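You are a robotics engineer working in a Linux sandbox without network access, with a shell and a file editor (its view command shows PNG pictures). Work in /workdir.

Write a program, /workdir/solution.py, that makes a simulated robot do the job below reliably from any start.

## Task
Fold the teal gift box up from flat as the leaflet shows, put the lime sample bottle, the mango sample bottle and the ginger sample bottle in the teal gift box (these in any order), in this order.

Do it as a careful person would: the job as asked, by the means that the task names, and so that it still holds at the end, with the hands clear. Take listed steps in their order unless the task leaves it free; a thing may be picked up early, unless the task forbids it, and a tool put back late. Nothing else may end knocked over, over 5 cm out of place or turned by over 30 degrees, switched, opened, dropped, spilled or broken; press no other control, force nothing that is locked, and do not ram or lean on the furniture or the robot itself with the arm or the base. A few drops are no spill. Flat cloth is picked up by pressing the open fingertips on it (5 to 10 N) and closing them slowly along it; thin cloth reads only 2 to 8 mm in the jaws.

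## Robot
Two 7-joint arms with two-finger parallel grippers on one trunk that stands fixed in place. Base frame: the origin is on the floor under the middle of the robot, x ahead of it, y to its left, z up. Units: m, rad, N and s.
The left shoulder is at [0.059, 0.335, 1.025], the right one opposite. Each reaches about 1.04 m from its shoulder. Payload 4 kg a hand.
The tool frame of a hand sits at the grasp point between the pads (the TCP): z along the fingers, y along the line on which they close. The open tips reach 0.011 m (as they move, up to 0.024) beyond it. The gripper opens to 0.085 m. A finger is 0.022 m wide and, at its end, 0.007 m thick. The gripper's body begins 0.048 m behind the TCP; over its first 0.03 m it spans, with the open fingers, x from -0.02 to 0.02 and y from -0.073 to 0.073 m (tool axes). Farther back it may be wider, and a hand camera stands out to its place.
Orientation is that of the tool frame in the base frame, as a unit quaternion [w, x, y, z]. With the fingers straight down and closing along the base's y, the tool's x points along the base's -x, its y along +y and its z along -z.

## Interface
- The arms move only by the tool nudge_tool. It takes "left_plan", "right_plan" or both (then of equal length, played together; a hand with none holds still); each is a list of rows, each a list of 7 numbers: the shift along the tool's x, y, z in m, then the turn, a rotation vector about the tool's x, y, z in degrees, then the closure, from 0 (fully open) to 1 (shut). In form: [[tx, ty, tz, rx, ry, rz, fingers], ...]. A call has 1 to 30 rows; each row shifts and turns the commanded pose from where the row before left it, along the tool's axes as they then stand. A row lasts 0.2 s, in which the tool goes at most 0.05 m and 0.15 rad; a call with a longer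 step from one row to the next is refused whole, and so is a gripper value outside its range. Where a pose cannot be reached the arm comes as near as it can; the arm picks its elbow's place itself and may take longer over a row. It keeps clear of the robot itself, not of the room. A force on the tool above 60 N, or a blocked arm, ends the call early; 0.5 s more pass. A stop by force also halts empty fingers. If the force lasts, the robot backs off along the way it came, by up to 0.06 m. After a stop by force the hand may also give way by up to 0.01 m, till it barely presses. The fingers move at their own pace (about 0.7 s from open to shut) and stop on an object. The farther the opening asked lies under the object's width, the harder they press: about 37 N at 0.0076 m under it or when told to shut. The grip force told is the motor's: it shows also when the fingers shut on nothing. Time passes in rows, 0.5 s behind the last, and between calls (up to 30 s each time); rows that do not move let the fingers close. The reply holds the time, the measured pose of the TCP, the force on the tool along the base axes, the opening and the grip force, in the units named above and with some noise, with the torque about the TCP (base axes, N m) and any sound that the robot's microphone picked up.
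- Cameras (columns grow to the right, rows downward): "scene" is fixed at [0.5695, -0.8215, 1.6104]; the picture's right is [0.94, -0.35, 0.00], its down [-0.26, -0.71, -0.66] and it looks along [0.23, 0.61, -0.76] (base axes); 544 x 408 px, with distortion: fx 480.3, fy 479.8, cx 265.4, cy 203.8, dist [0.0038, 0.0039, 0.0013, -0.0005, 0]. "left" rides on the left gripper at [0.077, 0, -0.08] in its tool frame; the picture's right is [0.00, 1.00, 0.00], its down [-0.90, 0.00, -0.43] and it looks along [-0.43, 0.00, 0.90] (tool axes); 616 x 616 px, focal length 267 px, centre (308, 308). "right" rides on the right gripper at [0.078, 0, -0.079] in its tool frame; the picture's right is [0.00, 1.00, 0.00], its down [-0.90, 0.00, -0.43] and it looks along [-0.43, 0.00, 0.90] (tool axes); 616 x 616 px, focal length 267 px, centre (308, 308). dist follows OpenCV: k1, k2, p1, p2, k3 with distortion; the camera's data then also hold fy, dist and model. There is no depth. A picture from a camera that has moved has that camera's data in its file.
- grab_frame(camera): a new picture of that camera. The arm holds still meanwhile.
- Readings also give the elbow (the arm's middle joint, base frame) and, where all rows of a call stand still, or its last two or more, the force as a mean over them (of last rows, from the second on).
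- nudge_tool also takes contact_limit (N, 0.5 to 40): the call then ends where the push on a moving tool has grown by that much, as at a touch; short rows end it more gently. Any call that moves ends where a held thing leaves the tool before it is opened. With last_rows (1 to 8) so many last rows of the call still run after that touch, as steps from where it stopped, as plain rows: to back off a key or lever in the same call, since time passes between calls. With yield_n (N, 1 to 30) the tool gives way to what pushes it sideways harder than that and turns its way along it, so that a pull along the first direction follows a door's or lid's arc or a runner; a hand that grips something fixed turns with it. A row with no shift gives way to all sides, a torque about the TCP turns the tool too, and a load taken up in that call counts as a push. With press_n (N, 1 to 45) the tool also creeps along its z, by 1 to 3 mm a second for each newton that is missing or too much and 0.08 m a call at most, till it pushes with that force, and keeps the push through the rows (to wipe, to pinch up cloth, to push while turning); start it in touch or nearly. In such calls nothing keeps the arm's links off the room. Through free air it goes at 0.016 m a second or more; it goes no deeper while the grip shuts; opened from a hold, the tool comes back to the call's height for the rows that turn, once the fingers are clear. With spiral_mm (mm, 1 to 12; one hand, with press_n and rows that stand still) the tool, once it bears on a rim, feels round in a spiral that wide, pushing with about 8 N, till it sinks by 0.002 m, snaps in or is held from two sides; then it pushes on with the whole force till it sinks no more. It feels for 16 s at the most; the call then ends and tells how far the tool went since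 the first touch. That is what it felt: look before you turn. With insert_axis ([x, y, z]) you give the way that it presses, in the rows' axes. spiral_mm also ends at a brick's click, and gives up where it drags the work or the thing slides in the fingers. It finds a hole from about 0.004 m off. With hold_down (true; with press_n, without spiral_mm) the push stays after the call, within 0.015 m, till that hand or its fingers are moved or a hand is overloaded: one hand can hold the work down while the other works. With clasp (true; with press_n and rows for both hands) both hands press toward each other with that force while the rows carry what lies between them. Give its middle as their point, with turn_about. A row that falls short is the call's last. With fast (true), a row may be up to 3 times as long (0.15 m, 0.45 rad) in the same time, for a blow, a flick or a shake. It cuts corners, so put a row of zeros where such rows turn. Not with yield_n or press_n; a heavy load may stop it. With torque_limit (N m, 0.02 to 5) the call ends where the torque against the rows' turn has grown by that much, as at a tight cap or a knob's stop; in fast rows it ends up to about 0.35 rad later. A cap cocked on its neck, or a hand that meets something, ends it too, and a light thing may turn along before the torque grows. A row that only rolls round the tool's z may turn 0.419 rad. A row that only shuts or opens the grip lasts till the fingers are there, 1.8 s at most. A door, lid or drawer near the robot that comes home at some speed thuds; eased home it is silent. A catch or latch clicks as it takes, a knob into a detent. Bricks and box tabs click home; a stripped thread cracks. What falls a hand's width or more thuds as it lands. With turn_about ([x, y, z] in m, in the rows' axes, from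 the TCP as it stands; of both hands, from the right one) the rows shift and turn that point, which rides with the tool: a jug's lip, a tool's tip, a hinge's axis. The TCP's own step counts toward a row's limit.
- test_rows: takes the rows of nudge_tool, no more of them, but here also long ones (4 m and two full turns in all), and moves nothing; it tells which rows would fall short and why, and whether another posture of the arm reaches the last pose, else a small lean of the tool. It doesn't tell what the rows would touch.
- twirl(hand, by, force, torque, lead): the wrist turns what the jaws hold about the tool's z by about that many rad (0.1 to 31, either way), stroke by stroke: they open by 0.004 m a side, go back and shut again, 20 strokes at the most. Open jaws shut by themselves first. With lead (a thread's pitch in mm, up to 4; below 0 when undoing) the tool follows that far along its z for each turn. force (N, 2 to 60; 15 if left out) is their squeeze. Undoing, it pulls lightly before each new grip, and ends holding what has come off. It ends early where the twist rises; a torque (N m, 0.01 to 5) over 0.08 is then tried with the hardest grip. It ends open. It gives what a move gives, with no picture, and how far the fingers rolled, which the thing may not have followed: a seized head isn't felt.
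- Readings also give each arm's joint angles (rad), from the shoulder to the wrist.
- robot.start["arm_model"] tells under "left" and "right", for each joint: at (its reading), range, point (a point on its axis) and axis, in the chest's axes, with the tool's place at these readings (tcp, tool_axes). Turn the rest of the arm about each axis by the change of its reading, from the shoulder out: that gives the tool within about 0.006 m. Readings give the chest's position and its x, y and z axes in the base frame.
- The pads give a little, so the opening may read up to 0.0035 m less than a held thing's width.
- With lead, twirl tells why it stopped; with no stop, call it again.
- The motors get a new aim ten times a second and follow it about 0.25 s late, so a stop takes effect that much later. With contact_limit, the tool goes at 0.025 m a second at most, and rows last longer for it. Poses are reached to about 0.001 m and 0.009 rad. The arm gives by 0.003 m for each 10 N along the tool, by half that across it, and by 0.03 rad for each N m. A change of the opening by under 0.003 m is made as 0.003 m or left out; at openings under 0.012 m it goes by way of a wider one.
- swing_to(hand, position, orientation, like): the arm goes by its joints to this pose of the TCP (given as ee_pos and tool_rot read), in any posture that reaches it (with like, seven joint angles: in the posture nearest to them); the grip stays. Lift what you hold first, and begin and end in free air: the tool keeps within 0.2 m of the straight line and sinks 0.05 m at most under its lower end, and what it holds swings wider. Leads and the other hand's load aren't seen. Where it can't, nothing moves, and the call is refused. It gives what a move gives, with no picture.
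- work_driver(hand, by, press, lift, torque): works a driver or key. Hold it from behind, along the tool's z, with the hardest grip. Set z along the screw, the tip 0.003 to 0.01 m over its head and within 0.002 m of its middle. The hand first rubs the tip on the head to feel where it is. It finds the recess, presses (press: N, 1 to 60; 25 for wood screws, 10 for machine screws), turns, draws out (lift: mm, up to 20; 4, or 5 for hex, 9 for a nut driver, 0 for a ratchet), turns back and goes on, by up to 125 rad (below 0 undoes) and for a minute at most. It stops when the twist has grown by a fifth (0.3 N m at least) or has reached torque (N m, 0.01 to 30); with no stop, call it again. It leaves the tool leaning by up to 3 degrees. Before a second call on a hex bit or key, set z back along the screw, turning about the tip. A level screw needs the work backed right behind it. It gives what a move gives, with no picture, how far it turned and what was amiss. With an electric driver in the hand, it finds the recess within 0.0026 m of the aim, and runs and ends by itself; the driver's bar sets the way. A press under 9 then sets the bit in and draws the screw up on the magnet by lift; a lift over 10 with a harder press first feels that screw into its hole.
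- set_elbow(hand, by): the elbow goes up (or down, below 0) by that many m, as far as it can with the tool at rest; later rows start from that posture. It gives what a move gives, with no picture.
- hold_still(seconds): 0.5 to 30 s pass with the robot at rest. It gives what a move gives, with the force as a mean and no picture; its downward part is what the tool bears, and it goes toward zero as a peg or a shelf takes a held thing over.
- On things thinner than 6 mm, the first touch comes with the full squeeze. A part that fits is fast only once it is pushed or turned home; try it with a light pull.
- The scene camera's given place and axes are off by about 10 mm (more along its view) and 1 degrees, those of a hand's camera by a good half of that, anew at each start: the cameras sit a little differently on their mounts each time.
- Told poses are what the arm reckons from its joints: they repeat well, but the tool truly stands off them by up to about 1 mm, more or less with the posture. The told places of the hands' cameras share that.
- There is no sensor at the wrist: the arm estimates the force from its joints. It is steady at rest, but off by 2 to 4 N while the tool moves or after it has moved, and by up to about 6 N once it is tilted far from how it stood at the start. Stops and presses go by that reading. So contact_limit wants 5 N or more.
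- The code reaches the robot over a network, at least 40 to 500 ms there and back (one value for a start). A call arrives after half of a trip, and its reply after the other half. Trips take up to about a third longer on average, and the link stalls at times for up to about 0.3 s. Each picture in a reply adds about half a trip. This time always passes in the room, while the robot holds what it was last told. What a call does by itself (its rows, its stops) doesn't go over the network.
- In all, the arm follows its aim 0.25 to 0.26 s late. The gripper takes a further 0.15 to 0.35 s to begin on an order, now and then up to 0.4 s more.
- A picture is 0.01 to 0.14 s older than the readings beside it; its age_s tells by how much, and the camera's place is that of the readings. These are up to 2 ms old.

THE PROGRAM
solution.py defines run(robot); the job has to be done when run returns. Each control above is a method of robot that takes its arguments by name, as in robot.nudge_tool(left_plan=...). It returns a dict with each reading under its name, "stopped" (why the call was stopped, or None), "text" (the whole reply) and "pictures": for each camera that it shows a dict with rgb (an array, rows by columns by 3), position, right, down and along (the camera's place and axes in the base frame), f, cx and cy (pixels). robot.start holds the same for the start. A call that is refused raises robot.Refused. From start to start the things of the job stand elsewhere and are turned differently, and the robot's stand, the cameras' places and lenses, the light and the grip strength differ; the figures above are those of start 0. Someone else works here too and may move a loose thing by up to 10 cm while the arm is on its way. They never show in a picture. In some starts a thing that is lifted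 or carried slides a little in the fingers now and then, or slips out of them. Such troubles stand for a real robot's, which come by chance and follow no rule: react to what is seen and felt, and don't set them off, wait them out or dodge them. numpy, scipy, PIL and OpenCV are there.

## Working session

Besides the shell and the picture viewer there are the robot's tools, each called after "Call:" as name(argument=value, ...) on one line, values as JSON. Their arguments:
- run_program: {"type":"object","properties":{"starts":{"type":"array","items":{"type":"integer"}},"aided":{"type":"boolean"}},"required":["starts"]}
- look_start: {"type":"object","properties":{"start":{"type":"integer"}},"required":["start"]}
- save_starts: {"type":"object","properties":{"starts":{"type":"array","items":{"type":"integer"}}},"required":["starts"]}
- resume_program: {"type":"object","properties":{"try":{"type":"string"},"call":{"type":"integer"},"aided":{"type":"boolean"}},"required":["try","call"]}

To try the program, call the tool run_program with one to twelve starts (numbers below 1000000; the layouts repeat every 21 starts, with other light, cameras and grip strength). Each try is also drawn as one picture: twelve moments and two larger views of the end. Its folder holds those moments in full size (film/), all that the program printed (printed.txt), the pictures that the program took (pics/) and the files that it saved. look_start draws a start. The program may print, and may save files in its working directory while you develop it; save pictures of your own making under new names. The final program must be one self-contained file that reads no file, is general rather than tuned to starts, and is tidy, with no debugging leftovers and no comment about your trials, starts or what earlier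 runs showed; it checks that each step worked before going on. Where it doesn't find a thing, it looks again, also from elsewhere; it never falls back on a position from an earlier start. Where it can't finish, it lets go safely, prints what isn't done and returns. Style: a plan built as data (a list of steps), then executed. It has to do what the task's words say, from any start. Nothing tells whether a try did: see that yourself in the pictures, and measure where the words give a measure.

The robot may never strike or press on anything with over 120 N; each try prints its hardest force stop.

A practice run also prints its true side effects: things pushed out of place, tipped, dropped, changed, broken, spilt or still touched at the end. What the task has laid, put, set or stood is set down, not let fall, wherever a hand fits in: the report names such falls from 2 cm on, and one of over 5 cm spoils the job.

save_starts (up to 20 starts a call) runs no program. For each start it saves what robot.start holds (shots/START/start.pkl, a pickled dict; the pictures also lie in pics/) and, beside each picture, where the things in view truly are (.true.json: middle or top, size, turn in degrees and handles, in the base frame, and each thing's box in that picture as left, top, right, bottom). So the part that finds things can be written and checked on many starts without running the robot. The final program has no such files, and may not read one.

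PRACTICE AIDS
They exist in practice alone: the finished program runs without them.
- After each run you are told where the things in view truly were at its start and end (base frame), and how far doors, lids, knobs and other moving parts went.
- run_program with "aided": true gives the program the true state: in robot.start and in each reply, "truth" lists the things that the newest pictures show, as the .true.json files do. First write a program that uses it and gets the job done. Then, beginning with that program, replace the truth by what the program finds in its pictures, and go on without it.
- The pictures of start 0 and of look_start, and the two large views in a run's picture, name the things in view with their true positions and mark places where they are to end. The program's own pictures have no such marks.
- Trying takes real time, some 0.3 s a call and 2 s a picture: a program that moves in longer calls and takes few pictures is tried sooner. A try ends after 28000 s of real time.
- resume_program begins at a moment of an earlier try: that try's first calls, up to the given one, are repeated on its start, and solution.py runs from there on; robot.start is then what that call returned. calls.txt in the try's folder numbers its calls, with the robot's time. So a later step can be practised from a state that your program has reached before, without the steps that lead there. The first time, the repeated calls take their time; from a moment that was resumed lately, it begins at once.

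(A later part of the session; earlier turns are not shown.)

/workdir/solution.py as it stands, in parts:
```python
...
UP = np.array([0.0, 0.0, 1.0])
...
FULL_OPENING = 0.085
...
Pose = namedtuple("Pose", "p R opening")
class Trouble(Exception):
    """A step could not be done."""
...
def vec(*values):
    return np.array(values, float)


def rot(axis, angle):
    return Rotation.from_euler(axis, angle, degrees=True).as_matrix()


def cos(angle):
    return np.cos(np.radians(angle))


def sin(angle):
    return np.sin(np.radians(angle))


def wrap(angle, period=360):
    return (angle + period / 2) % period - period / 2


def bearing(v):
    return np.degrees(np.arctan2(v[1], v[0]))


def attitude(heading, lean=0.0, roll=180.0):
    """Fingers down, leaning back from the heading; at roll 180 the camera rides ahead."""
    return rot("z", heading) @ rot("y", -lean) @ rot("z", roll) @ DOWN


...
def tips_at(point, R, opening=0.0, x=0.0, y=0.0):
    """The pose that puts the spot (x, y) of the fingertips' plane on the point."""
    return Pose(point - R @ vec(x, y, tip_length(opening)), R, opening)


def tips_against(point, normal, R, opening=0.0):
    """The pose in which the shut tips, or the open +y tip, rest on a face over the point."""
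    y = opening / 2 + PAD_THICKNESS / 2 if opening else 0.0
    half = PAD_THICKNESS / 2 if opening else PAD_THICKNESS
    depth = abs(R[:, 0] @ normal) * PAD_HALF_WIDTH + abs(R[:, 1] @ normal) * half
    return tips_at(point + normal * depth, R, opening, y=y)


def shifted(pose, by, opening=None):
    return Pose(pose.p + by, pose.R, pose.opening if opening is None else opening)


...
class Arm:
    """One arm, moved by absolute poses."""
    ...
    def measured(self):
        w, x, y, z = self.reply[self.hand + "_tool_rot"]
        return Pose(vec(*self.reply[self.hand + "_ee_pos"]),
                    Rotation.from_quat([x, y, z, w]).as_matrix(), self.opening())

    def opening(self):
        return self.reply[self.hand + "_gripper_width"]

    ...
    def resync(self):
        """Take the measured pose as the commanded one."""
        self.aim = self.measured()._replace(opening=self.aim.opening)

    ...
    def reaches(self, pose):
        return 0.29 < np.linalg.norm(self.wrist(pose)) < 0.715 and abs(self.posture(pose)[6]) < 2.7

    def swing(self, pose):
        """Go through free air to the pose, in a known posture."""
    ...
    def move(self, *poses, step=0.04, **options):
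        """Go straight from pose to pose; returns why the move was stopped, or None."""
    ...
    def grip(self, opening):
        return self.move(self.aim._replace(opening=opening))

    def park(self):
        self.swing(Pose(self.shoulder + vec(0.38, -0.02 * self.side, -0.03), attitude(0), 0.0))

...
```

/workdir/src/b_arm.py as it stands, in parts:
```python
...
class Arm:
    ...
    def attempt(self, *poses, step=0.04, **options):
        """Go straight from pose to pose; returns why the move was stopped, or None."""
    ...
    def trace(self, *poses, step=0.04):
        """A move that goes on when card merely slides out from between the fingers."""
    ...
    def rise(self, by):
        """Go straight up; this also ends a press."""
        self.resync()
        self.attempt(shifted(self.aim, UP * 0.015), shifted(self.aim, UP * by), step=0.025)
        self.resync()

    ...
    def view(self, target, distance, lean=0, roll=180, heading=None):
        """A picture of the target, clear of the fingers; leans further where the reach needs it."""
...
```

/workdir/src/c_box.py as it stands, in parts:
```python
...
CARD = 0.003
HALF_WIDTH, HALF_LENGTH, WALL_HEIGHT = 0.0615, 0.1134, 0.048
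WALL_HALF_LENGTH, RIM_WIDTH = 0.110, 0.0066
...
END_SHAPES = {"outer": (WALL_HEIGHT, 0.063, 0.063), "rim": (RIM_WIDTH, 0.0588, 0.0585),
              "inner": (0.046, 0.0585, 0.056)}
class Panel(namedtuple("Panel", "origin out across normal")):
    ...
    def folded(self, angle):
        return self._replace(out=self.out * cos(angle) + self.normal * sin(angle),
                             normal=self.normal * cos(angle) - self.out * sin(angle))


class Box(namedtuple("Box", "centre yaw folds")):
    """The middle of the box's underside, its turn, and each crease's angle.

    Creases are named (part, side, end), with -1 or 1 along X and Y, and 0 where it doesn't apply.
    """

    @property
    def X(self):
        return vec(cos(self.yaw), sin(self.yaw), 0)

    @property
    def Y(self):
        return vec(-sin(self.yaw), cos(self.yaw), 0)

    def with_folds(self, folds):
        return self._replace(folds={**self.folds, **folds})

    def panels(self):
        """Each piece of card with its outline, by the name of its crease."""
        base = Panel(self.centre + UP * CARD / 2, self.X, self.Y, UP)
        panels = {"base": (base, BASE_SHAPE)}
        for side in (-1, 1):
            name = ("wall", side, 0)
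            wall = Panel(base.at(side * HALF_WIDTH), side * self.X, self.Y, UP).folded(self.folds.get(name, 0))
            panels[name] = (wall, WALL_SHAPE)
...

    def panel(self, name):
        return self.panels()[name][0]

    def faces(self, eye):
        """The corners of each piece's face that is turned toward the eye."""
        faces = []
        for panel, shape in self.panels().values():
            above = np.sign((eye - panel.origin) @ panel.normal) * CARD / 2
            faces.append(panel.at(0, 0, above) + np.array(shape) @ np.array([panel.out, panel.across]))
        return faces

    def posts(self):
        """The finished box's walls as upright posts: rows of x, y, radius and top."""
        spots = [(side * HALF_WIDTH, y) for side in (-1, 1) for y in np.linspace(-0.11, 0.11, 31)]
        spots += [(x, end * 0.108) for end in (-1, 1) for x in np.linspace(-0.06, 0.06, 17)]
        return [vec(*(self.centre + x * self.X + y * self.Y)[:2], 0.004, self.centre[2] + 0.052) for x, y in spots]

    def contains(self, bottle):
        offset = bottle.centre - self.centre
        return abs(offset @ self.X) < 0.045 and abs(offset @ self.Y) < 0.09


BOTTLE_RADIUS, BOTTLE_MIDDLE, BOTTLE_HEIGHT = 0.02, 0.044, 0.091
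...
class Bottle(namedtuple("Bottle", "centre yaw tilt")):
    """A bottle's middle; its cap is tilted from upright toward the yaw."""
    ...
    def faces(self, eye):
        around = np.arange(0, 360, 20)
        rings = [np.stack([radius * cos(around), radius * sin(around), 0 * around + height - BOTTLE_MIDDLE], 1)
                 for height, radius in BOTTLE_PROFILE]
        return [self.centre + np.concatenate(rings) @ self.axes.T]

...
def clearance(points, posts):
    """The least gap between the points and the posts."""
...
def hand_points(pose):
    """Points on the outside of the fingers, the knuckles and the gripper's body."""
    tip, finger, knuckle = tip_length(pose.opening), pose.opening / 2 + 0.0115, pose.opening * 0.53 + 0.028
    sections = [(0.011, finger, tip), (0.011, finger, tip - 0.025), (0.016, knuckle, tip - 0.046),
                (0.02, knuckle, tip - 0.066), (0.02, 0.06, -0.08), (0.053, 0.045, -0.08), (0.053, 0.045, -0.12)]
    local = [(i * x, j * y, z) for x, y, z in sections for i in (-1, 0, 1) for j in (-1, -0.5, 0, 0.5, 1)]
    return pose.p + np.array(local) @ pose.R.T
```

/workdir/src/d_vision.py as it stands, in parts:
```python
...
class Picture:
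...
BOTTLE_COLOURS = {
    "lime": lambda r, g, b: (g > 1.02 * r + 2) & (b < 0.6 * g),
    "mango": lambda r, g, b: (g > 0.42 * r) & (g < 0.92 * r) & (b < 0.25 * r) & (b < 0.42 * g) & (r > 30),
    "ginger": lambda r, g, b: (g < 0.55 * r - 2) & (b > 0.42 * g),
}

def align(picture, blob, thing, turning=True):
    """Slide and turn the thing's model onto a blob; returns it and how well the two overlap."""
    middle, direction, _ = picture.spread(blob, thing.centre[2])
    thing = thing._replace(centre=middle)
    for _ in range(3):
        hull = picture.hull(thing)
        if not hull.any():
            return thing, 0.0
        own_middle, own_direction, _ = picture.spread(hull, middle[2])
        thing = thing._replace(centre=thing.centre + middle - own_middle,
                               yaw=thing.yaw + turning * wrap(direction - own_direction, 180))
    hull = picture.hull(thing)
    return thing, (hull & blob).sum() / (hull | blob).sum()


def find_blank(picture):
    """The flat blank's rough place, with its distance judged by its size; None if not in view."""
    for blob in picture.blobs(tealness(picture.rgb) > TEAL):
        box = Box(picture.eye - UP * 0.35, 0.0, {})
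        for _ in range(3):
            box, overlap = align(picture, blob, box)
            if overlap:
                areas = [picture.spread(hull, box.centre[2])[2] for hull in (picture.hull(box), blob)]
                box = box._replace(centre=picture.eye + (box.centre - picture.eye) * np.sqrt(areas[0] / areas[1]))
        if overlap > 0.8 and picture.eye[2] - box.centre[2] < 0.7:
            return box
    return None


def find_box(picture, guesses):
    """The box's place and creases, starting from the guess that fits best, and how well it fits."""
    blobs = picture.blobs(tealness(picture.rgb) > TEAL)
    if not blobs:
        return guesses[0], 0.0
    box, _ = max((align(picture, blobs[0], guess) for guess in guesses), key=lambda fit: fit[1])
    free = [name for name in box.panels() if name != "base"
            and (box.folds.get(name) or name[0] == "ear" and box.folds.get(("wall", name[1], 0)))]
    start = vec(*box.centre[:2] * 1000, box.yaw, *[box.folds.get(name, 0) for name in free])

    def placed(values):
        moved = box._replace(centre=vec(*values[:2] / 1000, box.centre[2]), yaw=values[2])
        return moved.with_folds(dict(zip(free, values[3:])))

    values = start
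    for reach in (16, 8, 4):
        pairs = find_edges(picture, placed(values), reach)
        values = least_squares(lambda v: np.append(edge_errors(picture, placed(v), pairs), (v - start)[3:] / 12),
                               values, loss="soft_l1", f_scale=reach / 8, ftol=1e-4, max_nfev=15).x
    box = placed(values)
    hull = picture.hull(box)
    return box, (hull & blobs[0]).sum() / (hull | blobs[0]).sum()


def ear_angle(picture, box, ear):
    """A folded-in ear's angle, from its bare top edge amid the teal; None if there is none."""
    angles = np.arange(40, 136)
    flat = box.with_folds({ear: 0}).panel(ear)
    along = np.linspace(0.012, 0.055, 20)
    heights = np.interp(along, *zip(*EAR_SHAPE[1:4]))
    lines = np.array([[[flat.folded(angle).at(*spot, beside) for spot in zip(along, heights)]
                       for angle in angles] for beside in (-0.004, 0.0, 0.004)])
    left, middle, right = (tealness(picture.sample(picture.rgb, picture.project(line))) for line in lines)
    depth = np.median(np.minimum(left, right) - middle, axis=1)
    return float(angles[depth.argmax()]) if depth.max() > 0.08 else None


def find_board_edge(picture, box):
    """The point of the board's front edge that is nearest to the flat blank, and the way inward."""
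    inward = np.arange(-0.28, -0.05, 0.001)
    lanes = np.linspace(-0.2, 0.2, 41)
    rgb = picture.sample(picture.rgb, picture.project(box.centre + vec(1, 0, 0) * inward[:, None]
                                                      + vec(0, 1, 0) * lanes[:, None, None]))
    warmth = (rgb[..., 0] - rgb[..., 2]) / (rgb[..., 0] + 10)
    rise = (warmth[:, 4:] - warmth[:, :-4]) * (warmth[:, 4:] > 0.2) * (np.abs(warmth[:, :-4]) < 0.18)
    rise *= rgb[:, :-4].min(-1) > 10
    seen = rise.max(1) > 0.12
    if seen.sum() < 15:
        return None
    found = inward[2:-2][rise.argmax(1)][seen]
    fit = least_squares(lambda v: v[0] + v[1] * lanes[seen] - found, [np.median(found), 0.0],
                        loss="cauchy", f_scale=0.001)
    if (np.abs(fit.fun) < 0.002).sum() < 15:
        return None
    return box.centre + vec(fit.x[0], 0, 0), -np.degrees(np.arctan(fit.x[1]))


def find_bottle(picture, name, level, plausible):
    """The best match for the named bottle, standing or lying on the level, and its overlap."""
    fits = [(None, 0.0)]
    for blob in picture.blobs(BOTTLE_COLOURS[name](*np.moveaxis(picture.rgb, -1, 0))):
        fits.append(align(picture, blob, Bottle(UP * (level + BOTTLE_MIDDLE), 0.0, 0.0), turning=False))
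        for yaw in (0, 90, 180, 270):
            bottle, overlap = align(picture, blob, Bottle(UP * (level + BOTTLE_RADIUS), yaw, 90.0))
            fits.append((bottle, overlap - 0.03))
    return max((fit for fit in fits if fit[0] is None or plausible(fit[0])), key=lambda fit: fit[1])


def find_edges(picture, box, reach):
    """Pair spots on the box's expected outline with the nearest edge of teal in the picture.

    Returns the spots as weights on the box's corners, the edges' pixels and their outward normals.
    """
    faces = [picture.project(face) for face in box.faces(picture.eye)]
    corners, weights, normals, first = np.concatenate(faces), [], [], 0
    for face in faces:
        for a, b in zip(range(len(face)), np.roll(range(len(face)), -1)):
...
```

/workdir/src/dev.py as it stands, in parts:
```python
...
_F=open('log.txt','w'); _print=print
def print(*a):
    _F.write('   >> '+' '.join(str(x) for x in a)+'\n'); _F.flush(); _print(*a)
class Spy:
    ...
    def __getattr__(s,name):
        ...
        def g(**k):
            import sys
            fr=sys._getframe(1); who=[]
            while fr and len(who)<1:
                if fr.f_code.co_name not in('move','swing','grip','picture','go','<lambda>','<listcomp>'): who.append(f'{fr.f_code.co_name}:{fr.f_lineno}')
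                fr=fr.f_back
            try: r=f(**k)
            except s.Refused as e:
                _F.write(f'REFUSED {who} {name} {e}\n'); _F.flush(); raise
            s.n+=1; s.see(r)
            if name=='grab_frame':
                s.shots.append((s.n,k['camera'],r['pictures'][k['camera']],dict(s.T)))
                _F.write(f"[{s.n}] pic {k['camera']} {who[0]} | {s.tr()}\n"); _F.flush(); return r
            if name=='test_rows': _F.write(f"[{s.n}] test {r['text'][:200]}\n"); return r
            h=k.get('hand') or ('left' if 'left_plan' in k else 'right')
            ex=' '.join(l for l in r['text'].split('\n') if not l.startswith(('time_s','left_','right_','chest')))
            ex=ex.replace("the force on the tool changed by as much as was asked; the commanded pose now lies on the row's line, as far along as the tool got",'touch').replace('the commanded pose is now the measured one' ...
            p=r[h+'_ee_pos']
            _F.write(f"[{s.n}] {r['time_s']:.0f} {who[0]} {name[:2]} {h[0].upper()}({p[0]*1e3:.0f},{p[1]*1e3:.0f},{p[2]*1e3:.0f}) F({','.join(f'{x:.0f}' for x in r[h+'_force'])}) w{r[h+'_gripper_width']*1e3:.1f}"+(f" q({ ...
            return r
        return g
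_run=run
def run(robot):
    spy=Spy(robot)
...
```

View /workdir/v/a.png

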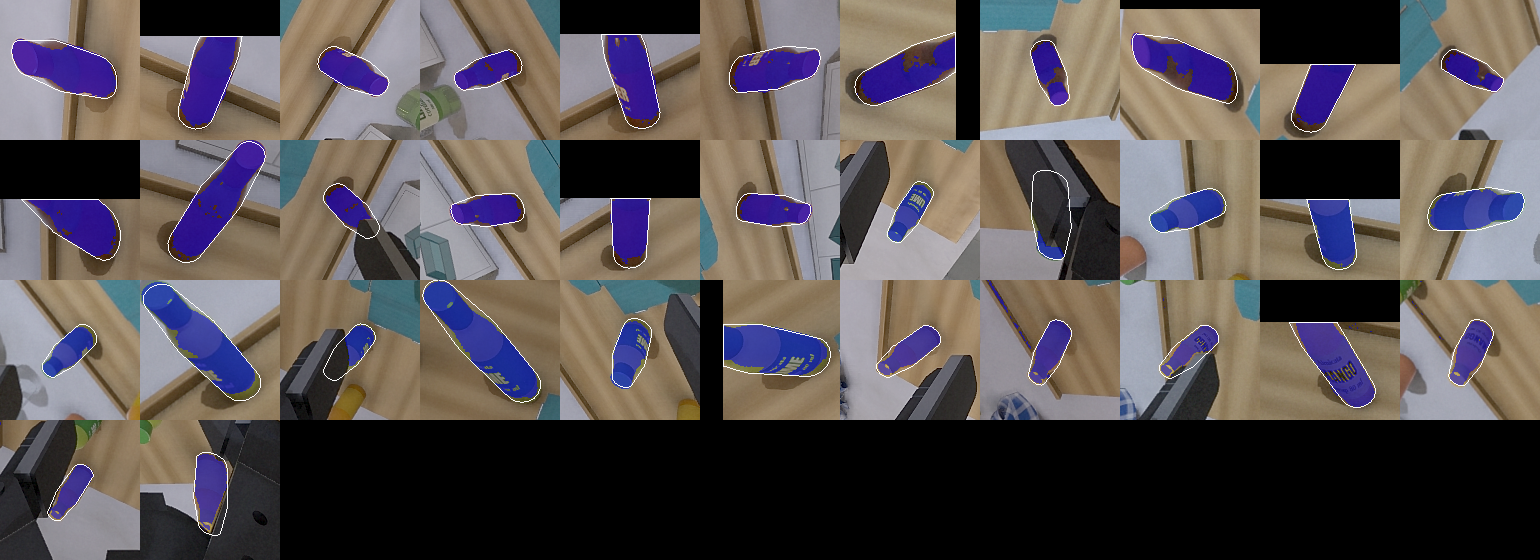

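```bash
cd /workdir && python3 - <<'E'
s=open('src/d_vision.py').read()
a=s.index('def find_bottle('); b=s.index('def find_edges(')
s=s[:a]+'''def find_bottle(pictures, name, level, plausible):
    """The named bottle, standing or lying on the level, that best fits all views; and how well."""
    views = [(picture, picture.blobs(BOTTLE_COLOURS[name](*np.moveaxis(picture.rgb, -1, 0)))) for picture in pictures]
    shapes = [Bottle(UP * (level + BOTTLE_MIDDLE), 0.0, 0.0)]
    shapes += [Bottle(UP * (level + BOTTLE_RADIUS), yaw, 90.0) for yaw in (0, 90, 180, 270)]
    guesses = [align(picture, blob, shape, turning=shape.tilt > 0)[0]
               for picture, blobs in views for blob in blobs for shape in shapes]
    fits = [(None, 0.0)]
    for bottle in filter(plausible, guesses):
        overlaps = [max((overlap(picture.hull(bottle), blob) for blob in blobs), default=0.0)
                    for picture, blobs in views]
        fits.append((bottle, np.mean(overlaps) - 0.05 * (bottle.tilt > 0)))
    return max(fits, key=lambda fit: fit[1])


'''+s[b:]
s=s.replace('''def align(picture''','''def overlap(one, other):
    return np.count_nonzero(one & other) / max(np.count_nonzero(one | other), 1)


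def align(picture''')
s=s.replace('''    hull = picture.hull(thing)
    return thing, (hull & blob).sum() / (hull | blob).sum()''','''    return thing, overlap(picture.hull(thing), blob)''')
s=s.replace('''    box = placed(values)
    hull = picture.hull(box)
    return box, (hull & blobs[0]).sum() / (hull | blobs[0]).sum()''','''    return placed(values), overlap(picture.hull(placed(values)), blobs[0])''')
s=s.replace("box, overlap = align(picture, blob, box)\n            if overlap:","box, fit = align(picture, blob, box)\n            if fit:").replace("if overlap > 0.8 and","if fit > 0.8 and")
s=s.replace("(g > 1.02 * r + 2)","(g > 0.98 * r + 2)").replace("(g < 0.55 * r - 2)","(g < 0.6 * r - 2)")
s=s.replace("return box.centre + vec(fit.x[0], 0, 0), -np.degrees(np.arctan(fit.x[1]))","return Bench(box.centre + vec(fit.x[0], 0, 0), -np.degrees(np.arctan(fit.x[1])))")
s=s.replace('''"""The point of the board's front edge that is nearest to the flat blank, and the way inward."""''','''"""The board's front edge before the flat blank, where the wood gives way to the white table."""''')
open('src/d_vision.py','w').write(s)

s=open('src/c_box.py').read()
s=s.replace('''class Box(namedtuple("Box", "centre yaw folds")):''','''class Placed:
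    """Level axes for something with a centre and a yaw."""

    @property
    def X(self):
        return vec(cos(self.yaw), sin(self.yaw), 0)

    @property
    def Y(self):
        return vec(-sin(self.yaw), cos(self.yaw), 0)

    def at(self, x, y=0.0, z=0.0):
        return self.centre + x * self.X + y * self.Y + z * UP

    def local(self, point):
        return (point - self.centre) @ self.X, (point - self.centre) @ self.Y


class Bench(Placed, namedtuple("Bench", "centre yaw")):
    """A place on the board's front edge, with X pointing onto the board."""


class Box(Placed, namedtuple("Box", "centre yaw folds")):''')
s=s.replace('''    """

    @property
    def X(self):
        return vec(cos(self.yaw), sin(self.yaw), 0)

    @property
    def Y(self):
        return vec(-sin(self.yaw), cos(self.yaw), 0)

    def with_folds''','''    """

    def with_folds''')
s=s.replace("vec(*(self.centre + x * self.X + y * self.Y)[:2], 0.004","vec(*self.at(x, y)[:2], 0.004")
s=s.replace('''        offset = bottle.centre - self.centre
        return abs(offset @ self.X) < 0.045 and abs(offset @ self.Y) < 0.09''','''        x, y = self.local(bottle.centre)
        return abs(x) < 0.045 and abs(y) < 0.09''')
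s=s.replace('''    def panel(self, name):
        return self.panels()[name][0]
''','''    def unfolded(self, name):
        """The named piece as it lies with its own crease flat."""
        return self.with_folds({name: 0}).panels()[name][0]
''')
open('src/c_box.py','w').write(s)
s=open('src/d_vision.py').read()
s=s.replace("box.with_folds({ear: 0}).panel(ear)","box.unfolded(ear)")
open('src/d_vision.py','w').write(s)
E
cat > src/e_job.py <<'E'


# ---------------------------------------------------------------- the job

WALL_STATION, END_STATION, PIVOT, RESTING = 0.072, 0.060, 0.022, 0.11
SWEPT_DISCS = [(PIVOT, 0.0, 0.224), (0.072, 0.165, 0.075), (0.072, -0.16, 0.07), (0.145, -0.147, 0.075)]
SEARCH_SPOTS = [vec(0.68, -0.1, 0.72), vec(0.68, 0.25, 0.72), vec(0.62, -0.3, 0.72)]
CALIBRATION_VIEWS = {"left": [(0.34, 25, 90), (0.34, 25, 270), (0.31, 35, 180)],
                     "right": [(0.32, 15, 90), (0.32, 15, 270), (0.30, 30, 180), (0.28, 0, 180)]}
SLOTS = [(0.022, -0.066), (0.022, 0.066), (-0.022, 0.0), (0.0, -0.07), (0.0, 0.07), (0.0, 0.0),
         (0.022, 0.0), (-0.022, -0.066), (-0.022, 0.066), (-0.025, -0.04), (-0.025, 0.04)]
GRASP_OPENING, RELEASE_OPENING = 0.07, 0.054


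def end_folds(end, *angles):
    return {(part, 0, end): angle for part, angle in zip(END_SHAPES, angles)}


class Job:
    """What is known of the box and the bottles, and the actions that change them."""

    def __init__(self, robot):
        self.left, self.right = Arm(robot, "left"), Arm(robot, "right")
        self.box = self.bench = None
        self.locked, self.bottles, self.stowed = set(), {}, set()
        self.carrier = None

    # ------------------------------------------------------------ looking

    def partner(self, arm):
        return self.right if arm is self.left else self.left

    def sight_blank(self):
        self.right.park()
        for spot in SEARCH_SPOTS:
            blank = find_blank(self.left.view(spot, 0.42, lean=35))
            if blank:
                return blank
        raise Trouble("the blank is not in sight")

    def survey(self):
        """Calibrate both cameras on the blank, find board and bottles, and choose where to fold."""
        blank, levels = self.sight_blank(), []
        for arm in (self.left, self.right):
            self.partner(arm).park()
            pictures = [arm.view(blank.centre, *view) for view in CALIBRATION_VIEWS[arm.hand]]
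            blank, mount, errors = calibrate(pictures, blank)
            if len(errors) < 400 or np.mean(np.abs(errors) < 1) < 0.85:
                raise Trouble("the views of the blank disagree")
            arm.mount = mount
            levels.append(blank.centre[2])
        self.box = Box(vec(*blank.centre[:2], np.mean(levels)), wrap(blank.yaw, 180), {})
        self.bench = next(filter(None, (find_board_edge(picture, self.box) for picture in pictures[::-1])), None)
        if not self.bench:
            raise Trouble("the board's edge is not in sight")
        self.search_bottles(list(BOTTLE_COLOURS))
        self.bench = self.roomiest_bench()
        self.look()

    def surveyed(self):
        return self.bench is not None and len(self.bottles) == len(BOTTLE_COLOURS)

    def roomiest_bench(self):
        """The place along the edge where the work stays farthest from the bottles."""
        def merit(bench):
            gap = min(clearance(bench.at(x, y)[None], self.bottle_posts()) - radius for x, y, radius in SWEPT_DISCS)
            awkward = max(0.0, abs(bench.centre[1] + 0.13) - 0.08)
            return min(gap, 0.035) - 0.1 * np.linalg.norm(bench.centre - self.bench.centre) - 0.5 * awkward
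        return max((self.bench._replace(centre=self.bench.at(0, y)) for y in np.linspace(-0.15, 0.15, 61)), key=merit)

    def look(self, *alternatives):
        """Measure the box from above; alternatives are other folds that it may have by now."""
        self.left.park()
        guesses = [self.box.with_folds(folds) for folds in alternatives or [{}]]
        target, distance = self.box.centre, 0.28
        for _ in range(5):
            picture = self.right.view(target, distance, heading=wrap(guesses[0].yaw, 180))
            box, fit = find_box(picture, guesses)
            if fit > 0.93 and np.linalg.norm(box.centre - target) < 0.03:
                self.box = box
                return picture
            target, distance = (box.centre, 0.29) if fit > 0.85 else ((target + box.centre) / 2, 0.36)
        raise Trouble("the box does not look as it should")

    def on_board(self, bottle):
        x, y = self.bench.local(bottle.centre)
        return -0.02 < x < 0.36 and abs(y) < 0.6

    def spot_bottles(self, arm, target, distance, names, swerve=22):
        """Look at the target from two sides; returns the bottles seen and how well they fit."""
        self.partner(arm).park()
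        toward = bearing(target - arm.shoulder)
        pictures = [arm.view(target, distance, lean=38, heading=toward + turn) for turn in (-swerve, swerve)]
        return {name: find_bottle(pictures, name, self.box.centre[2], self.on_board) for name in names}

    def search_bottles(self, names):
        best = dict.fromkeys(names, 0.55)
        for name in names:
            self.bottles.pop(name, None)
        for along, swerve in ((0.2, 22), (0.35, 35), (0.05, 35)):
            for arm in (self.left, self.right):
                target = self.bench.at(0.19, arm.side * along)
                for name, (bottle, fit) in self.spot_bottles(arm, target, 0.35, names, swerve).items():
                    if fit > best[name]:
                        self.bottles[name], best[name] = bottle, fit
                if min(best.values()) > 0.75:
                    return
            if all(name in self.bottles for name in names):
                return
        raise Trouble("not in sight: " + ", ".join(name for name in names if name not in self.bottles))

    # ------------------------------------------------------------ moving and holding the box

    def press_down(self, x, y, opening, force, **options):
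        """Set the right hand's open fingers on the box's floor."""
        arm = self.right
        pose = tips_at(self.box.at(x, y, CARD + 0.005), attitude(wrap(self.box.yaw, 180)), opening)
        arm.swing(shifted(pose, UP * 0.1))
        arm.move(shifted(pose, UP * 0.06))
        arm.move(pose, contact_limit=8)
        arm.move(*[pose] * 5, press_n=force, **options)
        if abs(arm.measured().p[2] + 0.005 - pose.p[2]) > 0.0045:
            raise Trouble("the hand did not land on the box's floor")

    def move_box(self, depth, turn):
        goal = self.bench.at(depth)
        by = wrap(self.bench.yaw + turn - self.box.yaw)
        walls = [side for side in (-1, 1) if self.wall_stands(side)]
        if walls:
            self.carry_box(min(walls, key=lambda side: side * self.box.X @ self.bench.X), goal, by)
        else:
            self.drag_blank(goal, by)
        self.box = self.box._replace(centre=goal, yaw=self.box.yaw + by)
        self.look()

    def box_is_at(self, depth, turn):
        x, y = self.bench.local(self.box.centre)
        return abs(x - depth) < 0.004 and abs(y) < 0.012 and abs(wrap(self.box.yaw - self.bench.yaw - turn)) < 2.5

    def drag_blank(self, goal, by):
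        arm = self.right
        self.press_down(-0.02 * np.sign(self.box.X @ self.bench.X), 0.0, FULL_OPENING, 14)
        end = Pose(goal + rot("z", by) @ (arm.aim.p - self.box.centre), rot("z", by) @ arm.aim.R, FULL_OPENING)
        arm.move(end, end, end, step=0.005, press_n=14)
        arm.rise(0.1)

    def carry_box(self, side, goal, by):
        """Pinch a standing long wall and slide the box along; wide turns are made at the board's edge."""
        arm, box = self.right, self.box
        toward = bearing(goal - arm.shoulder)
        heading = toward - by / 2 + wrap(box.yaw + 90 + by / 2 - toward, 180)

        def pinch(centre, turn, height, opening=0.0):
            point = centre + rot("z", turn) @ box.X * side * HALF_WIDTH + UP * height
            return tips_at(point, attitude(heading + turn), opening)

        arm.swing(pinch(box.centre, 0, 0.12))
        arm.move(pinch(box.centre, 0, 0.07, 0.04), pinch(box.centre, 0, 0.07, 0.04))
        arm.move(pinch(box.centre, 0, 0.02, 0.04), contact_limit=8)
        arm.grip(0.0)
        if not 0.001 < arm.opening() < 0.006:
            raise Trouble("the wall is not between the fingers")
        if abs(by) > 45:
            pivot = self.bench.at(PIVOT)
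            route = [pinch(pivot, turn, 0.021) for turn in np.linspace(0, by, 27)]
        else:
            route = [pinch(box.centre + (goal - box.centre) * k, by * k, 0.021) for k in np.linspace(0, 1, 7)]
        arm.attempt(*route, pinch(goal, by, 0.02), step=0.015)
        arm.grip(0.04)
        arm.rise(0.1)

    # ------------------------------------------------------------ folding

    def fold_wall(self, side):
        """Lift the overhanging long wall and lay it right over, so that it springs back upright."""
        arm, name = self.left, ("wall", side, 0)
        self.press_down(-side * 0.025, 0.0, FULL_OPENING, 25, hold_down=True)
        flat = self.box.unfolded(name)
        R = attitude(bearing(-flat.out) - 22, 58)

        def push(angle):
            wall = flat.folded(angle)
            radius = np.interp(angle, (0, 90, 120, 180), (0.045, 0.032, 0.036, 0.043))
            lead = np.interp(angle, (0, 90, 180), (0, 0.007, 0.004))
            return tips_against(wall.at(radius, 0, -CARD / 2) - flat.out * lead, -wall.normal, R)

        under = push(-10)
        clear = shifted(under, flat.out * 0.06 + UP * 0.17)
        arm.swing(clear)
        arm.move(shifted(under, flat.out * 0.05 + UP * 0.03), shifted(under, flat.out * 0.04), under)
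        arm.move(*map(push, [*range(0, 181, 10), 185, 185, 185]), step=0.015)
        arm.move(*map(push, range(170, 59, -15)), shifted(push(60), flat.out * 0.05 + UP * 0.01), clear)
        self.right.rise(0.1)
        self.look(*[{name: angle, ("ear", side, -1): -angle / 3, ("ear", side, 1): -angle / 3}
                    for angle in (0, 30, 50, 70, 87, 105)])

    def wall_stands(self, side):
        return 76 < self.box.folds.get(("wall", side, 0), 0) < 105

    def end_attitude(self, end, lean):
        """The left hand over a box end, leaning outward, its +y finger toward the box."""
        return attitude(bearing(-end * self.box.Y), lean, 270)

    def hold_for_end(self, end):
        self.press_down(0.0, -end * 0.036, 0.066, 30, hold_down=True)

    def fold_ears(self, end):
        """Sweep each ear inward and far over, so that it springs back across the end."""
        arm, R = self.left, self.end_attitude(end, 20)
        box = self.box.with_folds({("wall", -1, 0): 90, ("wall", 1, 0): 90})
        self.hold_for_end(end)
        for count, side in enumerate(side for side in (-end, end) if not self.ear_is_in(side, end)):
            flat = box.unfolded(("ear", side, end))

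            def push(angle):
                ear = flat.folded(angle)
                return tips_against(ear.at(0.036, 0.0165, -CARD / 2), -ear.normal, R)

            if count == 0:
                arm.swing(shifted(push(-70), UP * 0.15))
            arm.move(shifted(push(-70), UP * 0.05), *map(push, np.linspace(-70, 175, 14)))
            arm.move(*map(push, (150, 120, 90, 60)), shifted(push(60), UP * 0.05))
        arm.rise(0.1)
        self.right.rise(0.1)
        picture = self.look({("ear", -1, end): 90, ("ear", 1, end): 90})
        ears = [("ear", side, end) for side in (-1, 1)]
        self.box = self.box.with_folds({ear: ear_angle(picture, self.box, ear) or 0.0 for ear in ears})

    def ear_is_in(self, side, end):
        return 72 < self.box.folds.get(("ear", side, end), 0) < 108

    def ears_are_in(self, end):
        return self.ear_is_in(-1, end) and self.ear_is_in(1, end)

    def close_end(self, end):
        """Raise the end flap, roll it over the ears, pinch it down inside and press its tabs home."""
        arm, flat = self.left, self.box.unfolded(("outer", 0, end))
        self.hold_for_end(end)

        def spot(out, up, lean, opening=0.0):
            point = flat.at(out / 1000, 0, up / 1000)
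            return tips_at(point, self.end_attitude(end, lean), opening / 1000, y=opening / 2000)

        def lift(angle, lean, radius=0.088):
            flap = flat.folded(angle)
            return tips_against(flap.at(radius, 0, -CARD / 2), -flap.normal, self.end_attitude(end, lean))

        def roll(angle, lean, radius):
            flap = flat._replace(origin=flat.at(-RIM_WIDTH * angle / 90, 0, WALL_HEIGHT)).folded(90 + angle)
            return tips_against(flap.at(radius / 1000, 0, -CARD / 2), -flap.normal, self.end_attitude(end, lean), 0.036)

        arm.heard = ""
        arm.swing(spot(135, 150, 20))
        arm.move(spot(135, 100, 20), spot(135, 30, 58), spot(125, -20, 58), spot(88, -20, 58))
        arm.move(*[lift(angle, np.interp(angle, (30, 80), (58, 35))) for angle in range(0, 81, 10)],
                 lift(90, 30, 0.083), step=0.015)
        arm.trace(*[roll(0, 30, 35)] * 3)
        arm.trace(*[roll(*row) for row in ROLL_OVER], step=0.005)
        arm.trace(*[spot(*row) for row in TUCK_IN], step=0.003)
        closed = spot(-7, 7, 0, 9.5)
        arm.trace(closed._replace(opening=0.0))
        arm.grip(0.0)
        tucked = arm.opening() < 0.013
        arm.trace(shifted(closed, UP * 0.003, 0.035))
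        arm.trace(shifted(closed, UP * 0.065, 0.035))
        if tucked:
            on_rim = tips_at(flat.at(-0.0054, 0, 0.0525), self.end_attitude(end, 0))
            arm.move(*[shifted(on_rim, UP * 0.02)] * 5, on_rim)
            arm.move(*[on_rim] * 10, press_n=25)
        arm.rise(0.12)
        self.right.rise(0.1)
        self.look(*[end_folds(end, *angles) for angles in ((90, 90, 90), (70, 70, 60), (50, 55, 35), (25, 30, 20))])
        if tucked and self.box.folds["outer", 0, end] > 80:
            self.locked.add(end)

    def end_is_locked(self, end):
        return end in self.locked

    # ------------------------------------------------------------ bottles

    def bottle_posts(self, without=None):
        return [post for name, bottle in self.bottles.items() if name != without for post in bottle.posts()]

    def nearest_arm(self, point):
        return min((self.left, self.right), key=lambda arm: np.linalg.norm(point - arm.shoulder))

    def inspect(self, name):
        """Measure a bottle from close by, searching the board anew if it is not where it was."""
        for _ in range(3):
            if name in self.bottles:
                centre = self.bottles[name].centre
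                bottle, fit = self.spot_bottles(self.nearest_arm(centre), centre, 0.25, [name])[name]
                if fit > 0.62:
                    self.bottles[name] = bottle
                    return bottle
            self.search_bottles([name])
        raise Trouble(f"the {name} bottle cannot be made out")

    def choose_grasp(self, arm, name):
        bottle, posts = self.bottles[name], self.bottle_posts(name) + self.box.posts()
        toward = bearing(bottle.centre - arm.shoulder)
        if bottle.tilt:
            along = toward + wrap(bottle.yaw - toward, 180)
            options = [(attitude(along, lean), lean / 10000) for lean in (0, 15, 30)]
        else:
            options = [(attitude(toward + turn, lean), abs(turn) / 10000 + abs(lean - 35) / 5000)
                       for turn in range(-75, 76, 15) for lean in (25, 35, 45)]
        poses = [(Pose(bottle.centre - R[:, 2] * 0.006, R, GRASP_OPENING), cost) for R, cost in options]
        merits = [(min(clearance(hand_points(pose), posts), 0.02) - cost, pose) for pose, cost in poses
                  if arm.reaches(pose) and arm.reaches(shifted(pose, UP * 0.1))]
        if not merits:
            raise Trouble(f"the {name} bottle is out of reach")
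        return max(merits, key=lambda merit: merit[0])[1]

    def choose_release(self, arm, name, grasp):
        """The roomiest way to set the bottle in the box: the hand's pose and the bottle there."""
        bottle, posts, merits = self.bottles[name], self.bottle_posts(name) + self.box.posts(), []
        for rank, slot in enumerate(SLOTS):
            centre = vec(*self.box.at(*slot)[:2], bottle.centre[2] + CARD)
            for turn in range(-120, 121, 10):
                spin = rot("z", turn)
                pose = Pose(centre + spin @ (grasp.p - bottle.centre), spin @ grasp.R, RELEASE_OPENING)
                there = bottle._replace(centre=centre, yaw=bottle.yaw + turn)
                askew = abs(wrap(bearing(pose.R[:, 0]) - bearing(centre - arm.shoulder)))
                if arm.reaches(pose) and arm.reaches(shifted(pose, UP * 0.1)) and askew < 100:
                    gap = clearance(np.concatenate([hand_points(pose), *there.faces(None)]), posts)
                    merits.append((min(gap, 0.012) - rank / 1000 - askew / 40000, pose, there))
        if not merits:
            raise Trouble("the box is out of reach")
        return max(merits, key=lambda merit: merit[0])[1:]

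    def set_down(self, arm, floor):
        """Lower the held bottle till it bears; `floor` is the hand's pose at which it should."""
        for height, step in ((0.012, 0.005), (-0.008, 0.0015)):
            if arm.attempt(shifted(floor, UP * height, 0.0), step=step, contact_limit=6):
                break
        return arm.aim.p[2] - floor.p[2]

    def stow(self, name):
        """Stand the bottle in the box."""
        bottle = self.inspect(name)
        arm = self.nearest_arm(bottle.centre)
        grasp = self.choose_grasp(arm, name)
        release, there = self.choose_release(arm, name, grasp)
        arm.grip(GRASP_OPENING)
        arm.swing(shifted(grasp, UP * 0.13))
        arm.move(shifted(grasp, UP * 0.08))
        seen, fit = find_bottle([arm.picture()], name, self.box.centre[2], lambda other: other.tilt == bottle.tilt)
        if fit < 0.5 or np.linalg.norm(seen.centre - bottle.centre) > 0.009:
            raise Trouble(f"the {name} bottle has been moved")
        arm.move(grasp, contact_limit=7)
        arm.grip(0.0)
        if not 0.033 < arm.opening() < 0.044:
            raise Trouble(f"the {name} bottle is not between the fingers")
        line = np.linspace(bottle.centre, there.centre, 40) * vec(1, 1, 0) + UP * (self.box.centre[2] + 0.068)
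        height = 0.068 if clearance(line, self.bottle_posts(name)) > 0.04 else 0.11
        self.carrier = arm
        arm.move(shifted(grasp, UP * height, 0.0), step=0.015)
        arm.picture()
        arm.move(shifted(release, UP * height, 0.0), step=0.025)
        arm.picture()
        self.set_down(arm, release)
        arm.grip(RELEASE_OPENING)
        self.carrier = None
        arm.move(shifted(arm.aim, UP * 0.11), step=0.02)
        self.bottles[name] = there
        self.check_contents()

    def check_contents(self):
        picture = self.look()
        self.stowed = set()
        for name in BOTTLE_COLOURS:
            bottle, fit = find_bottle([picture], name, self.box.centre[2] + CARD, self.box.contains)
            if fit > 0.6:
                self.bottles[name] = bottle
                self.stowed.add(name)

    def is_stowed(self, name):
        return name in self.stowed

    # ------------------------------------------------------------ letting go

    def let_go(self):
        """Free both hands and lift them clear of the work."""
        for arm in (self.left, self.right):
            if arm.measured().p[2] < 0.9:
                arm.resync()
                arm.grip(min(arm.opening() + 0.02, FULL_OPENING))
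                arm.rise(0.13)

    def stand_clear(self):
        self.left.park()
        self.right.park()


ROLL_OVER = [(15, 30, 35), (30, 30, 34), (45, 30, 33), (60, 28, 31), (75, 26, 29), (90, 24, 27)]
TUCK_IN = [(-31, 40, 20, 36), (-31, 30, 15, 36), (-32, 20, 8, 36), (-33, 12, 3, 36),
           (-33, 7, 0, 36), (-26, 7, 0, 29), (-20, 7, 0, 24)]
E
cat > src/f_plan.py <<'E'


# ---------------------------------------------------------------- the plan

Step = namedtuple("Step", "what action check arguments")

PLAN = [
    Step("find the blank, the board's edge and the bottles", Job.survey, Job.surveyed, ()),
    Step("draw the blank to the board's edge", Job.move_box, Job.box_is_at, (WALL_STATION, 0)),
    Step("fold up the first long wall", Job.fold_wall, Job.wall_stands, (-1,)),
    Step("turn the second long wall to the edge", Job.move_box, Job.box_is_at, (WALL_STATION, 180)),
    Step("fold up the second long wall", Job.fold_wall, Job.wall_stands, (1,)),
    Step("turn the first end over the edge", Job.move_box, Job.box_is_at, (END_STATION, 210)),
    Step("fold in the first end's ears", Job.fold_ears, Job.ears_are_in, (-1,)),
    Step("roll the first end over its ears and lock it", Job.close_end, Job.end_is_locked, (-1,)),
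    Step("turn the second end over the edge", Job.move_box, Job.box_is_at, (END_STATION, 30)),
    Step("fold in the second end's ears", Job.fold_ears, Job.ears_are_in, (1,)),
    Step("roll the second end over its ears and lock it", Job.close_end, Job.end_is_locked, (1,)),
    Step("set the box back on the board", Job.move_box, Job.box_is_at, (RESTING, 0)),
    Step("put the lime bottle in the box", Job.stow, Job.is_stowed, ("lime",)),
    Step("put the mango bottle in the box", Job.stow, Job.is_stowed, ("mango",)),
    Step("put the ginger bottle in the box", Job.stow, Job.is_stowed, ("ginger",)),
]
ATTEMPTS = 4


def carry_out(job, step, refused):
    """Repeat a step's action till its check holds; returns whether it does."""
    for _ in range(ATTEMPTS):
        if step.check(job, *step.arguments):
            return True
        try:
            step.action(job, *step.arguments)
        except (Trouble, refused) as trouble:
            print(f"{step.what}: {trouble}")
            job.let_go()
    return step.check(job, *step.arguments)


def run(robot):
    job = Job(robot)
    for index, step in enumerate(PLAN):
        if not carry_out(job, step, robot.Refused):
            print("Not done: " + "; ".join(left.what for left in PLAN[index:]))
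            break
    else:
        print("The box is folded and holds the three bottles.")
    job.stand_clear()
E
python3 - <<'E'
s=open('/workdir/src/dev.py').read()
s=s.replace("not in('move','swing',","not in('attempt','trace','rise','park','view','move','swing',")
s=s.replace('''_run=run
''','''def _note(*a): _F.write('   .. '+' '.join(str(x) for x in a)+'\\n'); _F.flush()
_fb=find_box
def find_box(p,g):
    b,f=_fb(p,g); _note('box',np.round(b.centre*1e3,1),round(float(b.yaw),1),'fit',round(f,3),' '.join(f"{k[0][0]}{k[1]:+d}{k[2]:+d}={v:.0f}".replace('+1','+').replace('-1','-',2 if k[1]*k[2]>0 and k[1]<0 else int(min(k[1:])<0)).replace('+0','') for k,v in b.folds.items())); return b,f
_fbo=find_bottle
def find_bottle(p,n,l,pl):
    b,f=_fbo(p,n,l,pl)
    if b: _note(n,np.round(b.centre*1e3),b.tilt,round(f,2))
    return b,f
_ea=ear_angle
def ear_angle(p,b,e):
    a=_ea(p,b,e); _note(e,a); return a
_cal=calibrate
def calibrate(p,b):
    r=_cal(p,b); _note('cal',np.round(r[0].centre*1e3,1),round(r[0].yaw,2),len(r[2]),round(np.mean(abs(r[2])<1),3)); return r
_co=carry_out
def carry_out(job,step,refused):
    import copy
    _F.write(f'== {step.what}\\n')
    _STATES.append((job.left.robot.n,step.what,dict(box=job.box and tuple(copy.deepcopy(job.box)),bench=job.bench and tuple(job.bench),locked=set(job.locked),stowed=set(job.stowed),bottles={k:tuple(v) for k,v in job.bottles.items()},mounts=(job.left.mount,job.right.mount))))
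    pickle.dump(_STATES,open('states.pkl','wb'))
    return _co(job,step,refused)
_STATES=[]
_run=run
''')
open('/workdir/src/dev.py','w').write(s)
E
cat > mk <<'E'
#!/bin/bash
cd /workdir; cat src/[a-f]_*.py > final.py; if [ "$1" = final ]; then cp final.py solution.py; else cat final.py src/dev.py "$@" > solution.py; fi; python3 -m py_compile solution.py && wc -l solution.py
E
chmod +x mk; ./mk
```

```text
1114 solution.py
```

Call:
run_program(starts=[0], aided=true)

```text
start 0: the program ran to its end; ended at 178 s after 63 calls; force stops 0; side effects: none; picture: runs/023_start0/film.png
truly, at the start (base frame, m): teal gift box middle [0.675, -0.165, 0.723], turned -90.0 degrees; lime sample bottle middle [0.672, 0.194, 0.768], turned -5.0 degrees; teal gift box inside top [0.679, -0.165, 0.725], turned -90.0 degrees; mango sample bottle middle [0.768, 0.238, 0.768], turned 52.0 degrees; ginger sample bottle middle [0.791, -0.437, 0.768], turned 42.0 degrees; teal gift box front wall middle [0.589, -0.165, 0.723], turned to 0.0 degrees (shut 90.0, open 0.0); teal gift box right front ear middle [0.591, -0.302, 0.723], turned to 0.0 degrees (shut 90.0, open 0.0); teal gift box right outer wall middle [0.675, -0.303, 0.723], turned to 0.0 degrees (shut 90.0, open 0.0); teal gift box right wall top middle [0.675, -0.33, 0.723], turned to 0.0 degrees (shut 90.0, open 0.0); teal gift box right inner wall middle [0.675, -0.357, 0.723], turned to 0.0 degrees (shut 90.0, open 0.0); teal gift box left front ear middle [0.591, -0.028, 0.723], turned to 0.0 degrees (shut 90.0, open 0.0); teal gift box left inner wall middle [0.675, 0.026, 0.723], turned to 0.0 degrees (shut 90.0, open 0.0); bamboo board middle [0.73, -0.165, 0.722], turned -90.0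 degrees; teal gift box left outer wall middle [0.675, -0.028, 0.723], turned to 0.0 degrees (shut 90.0, open 0.0); teal gift box left wall top middle [0.675, 0.0, 0.723], turned to 0.0 degrees (shut 90.0, open 0.0); teal gift box back wall middle [0.761, -0.165, 0.723], turned to 0.0 degrees (shut 90.0, open 0.0)
truly, at the end (base frame, m): teal gift box middle [0.628, -0.165, 0.723], turned -90.0 degrees; lime sample bottle middle [0.672, 0.194, 0.768], turned -5.0 degrees; teal gift box inside top [0.632, -0.165, 0.725], turned -90.0 degrees; mango sample bottle middle [0.768, 0.238, 0.768], turned 52.0 degrees; ginger sample bottle middle [0.791, -0.437, 0.768], turned 42.0 degrees; teal gift box right front ear middle [0.544, -0.302, 0.724], turned to 0.0 degrees (shut 90.0, open 0.0); teal gift box front wall middle [0.542, -0.165, 0.724], turned to 0.1 degrees (shut 90.0, open 0.0); teal gift box right outer wall middle [0.628, -0.302, 0.724], turned to 0.1 degrees (shut 90.0, open 0.0); teal gift box right wall top middle [0.628, -0.329, 0.724], turned to -0.0 degrees (shut 90.0, open 0.0); teal gift box right inner wall middle [0.628, -0.356, 0.724], turned to -0.0 degrees (shut 90.0, open 0.0); teal gift box right back ear middle [0.712, -0.301, 0.723], turned to 0.0 degrees (shut 90.0, open 0.0); teal gift box left front ear middle [0.543, -0.028, 0.724], turned to 0.0 degrees (shut 90.0, open 0.0); teal gift box back wall middle [0.713, -0.164, 0.723], turned to 0.0 degrees (shut 90.0, open 0.0); bamboo board middle [0.73, -0.165, 0.722], turned -90.0 degrees; teal gift box left inner wall middle [0.627, 0.027, 0.724], turned to -0.0 degrees (shut 90.0, open 0.0); teal gift box left outer wall middle [0.627, -0.027, 0.724], turned to 0.2 degrees (shut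 90.0, open 0.0)
truly, parts that move: teal gift box front wall turns from 90 (shut) to 0 (open) degrees: 0 at the start, 0 to 0.1 on the way, 0.1 at the end; teal gift box right front ear turns from 90 (shut) to 0 (open) degrees: 0 at the start, 0 to 0 on the way, 0 at the end; teal gift box right outer wall turns from 90 (shut) to 0 (open) degrees: 0 at the start, 0 to 0.1 on the way, 0.1 at the end; teal gift box right wall top turns from 90 (shut) to 0 (open) degrees: 0 at the start, 0 to 0 on the way, -0 at the end; teal gift box right inner wall turns from 90 (shut) to 0 (open) degrees: 0 at the start, 0 to 0 on the way, -0 at the end; teal gift box left front ear turns from 90 (shut) to 0 (open) degrees: 0 at the start, 0 to 0 on the way, 0 at the end; teal gift box left inner wall turns from 90 (shut) to 0 (open) degrees: 0 at the start, 0 to 0 on the way, -0 at the end; teal gift box left outer wall turns from 90 (shut) to 0 (open) degrees: 0 at the start, 0 to 0.2 on the way, 0.2 at the end
Not done: draw the blank to the board's edge; fold up the first long wall; turn the second long wall to the edge; fold up the second long wall; turn the first end over the edge; fold in the first end's ears; roll the first end over its ears and lock it; turn the second end over the edge; fold in the second end's ears; roll the second end over its ears and lock it; set the box back on the board; put the lime bottle in the box; put the mango bottle in the box; put the ginger bottle in the box
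```

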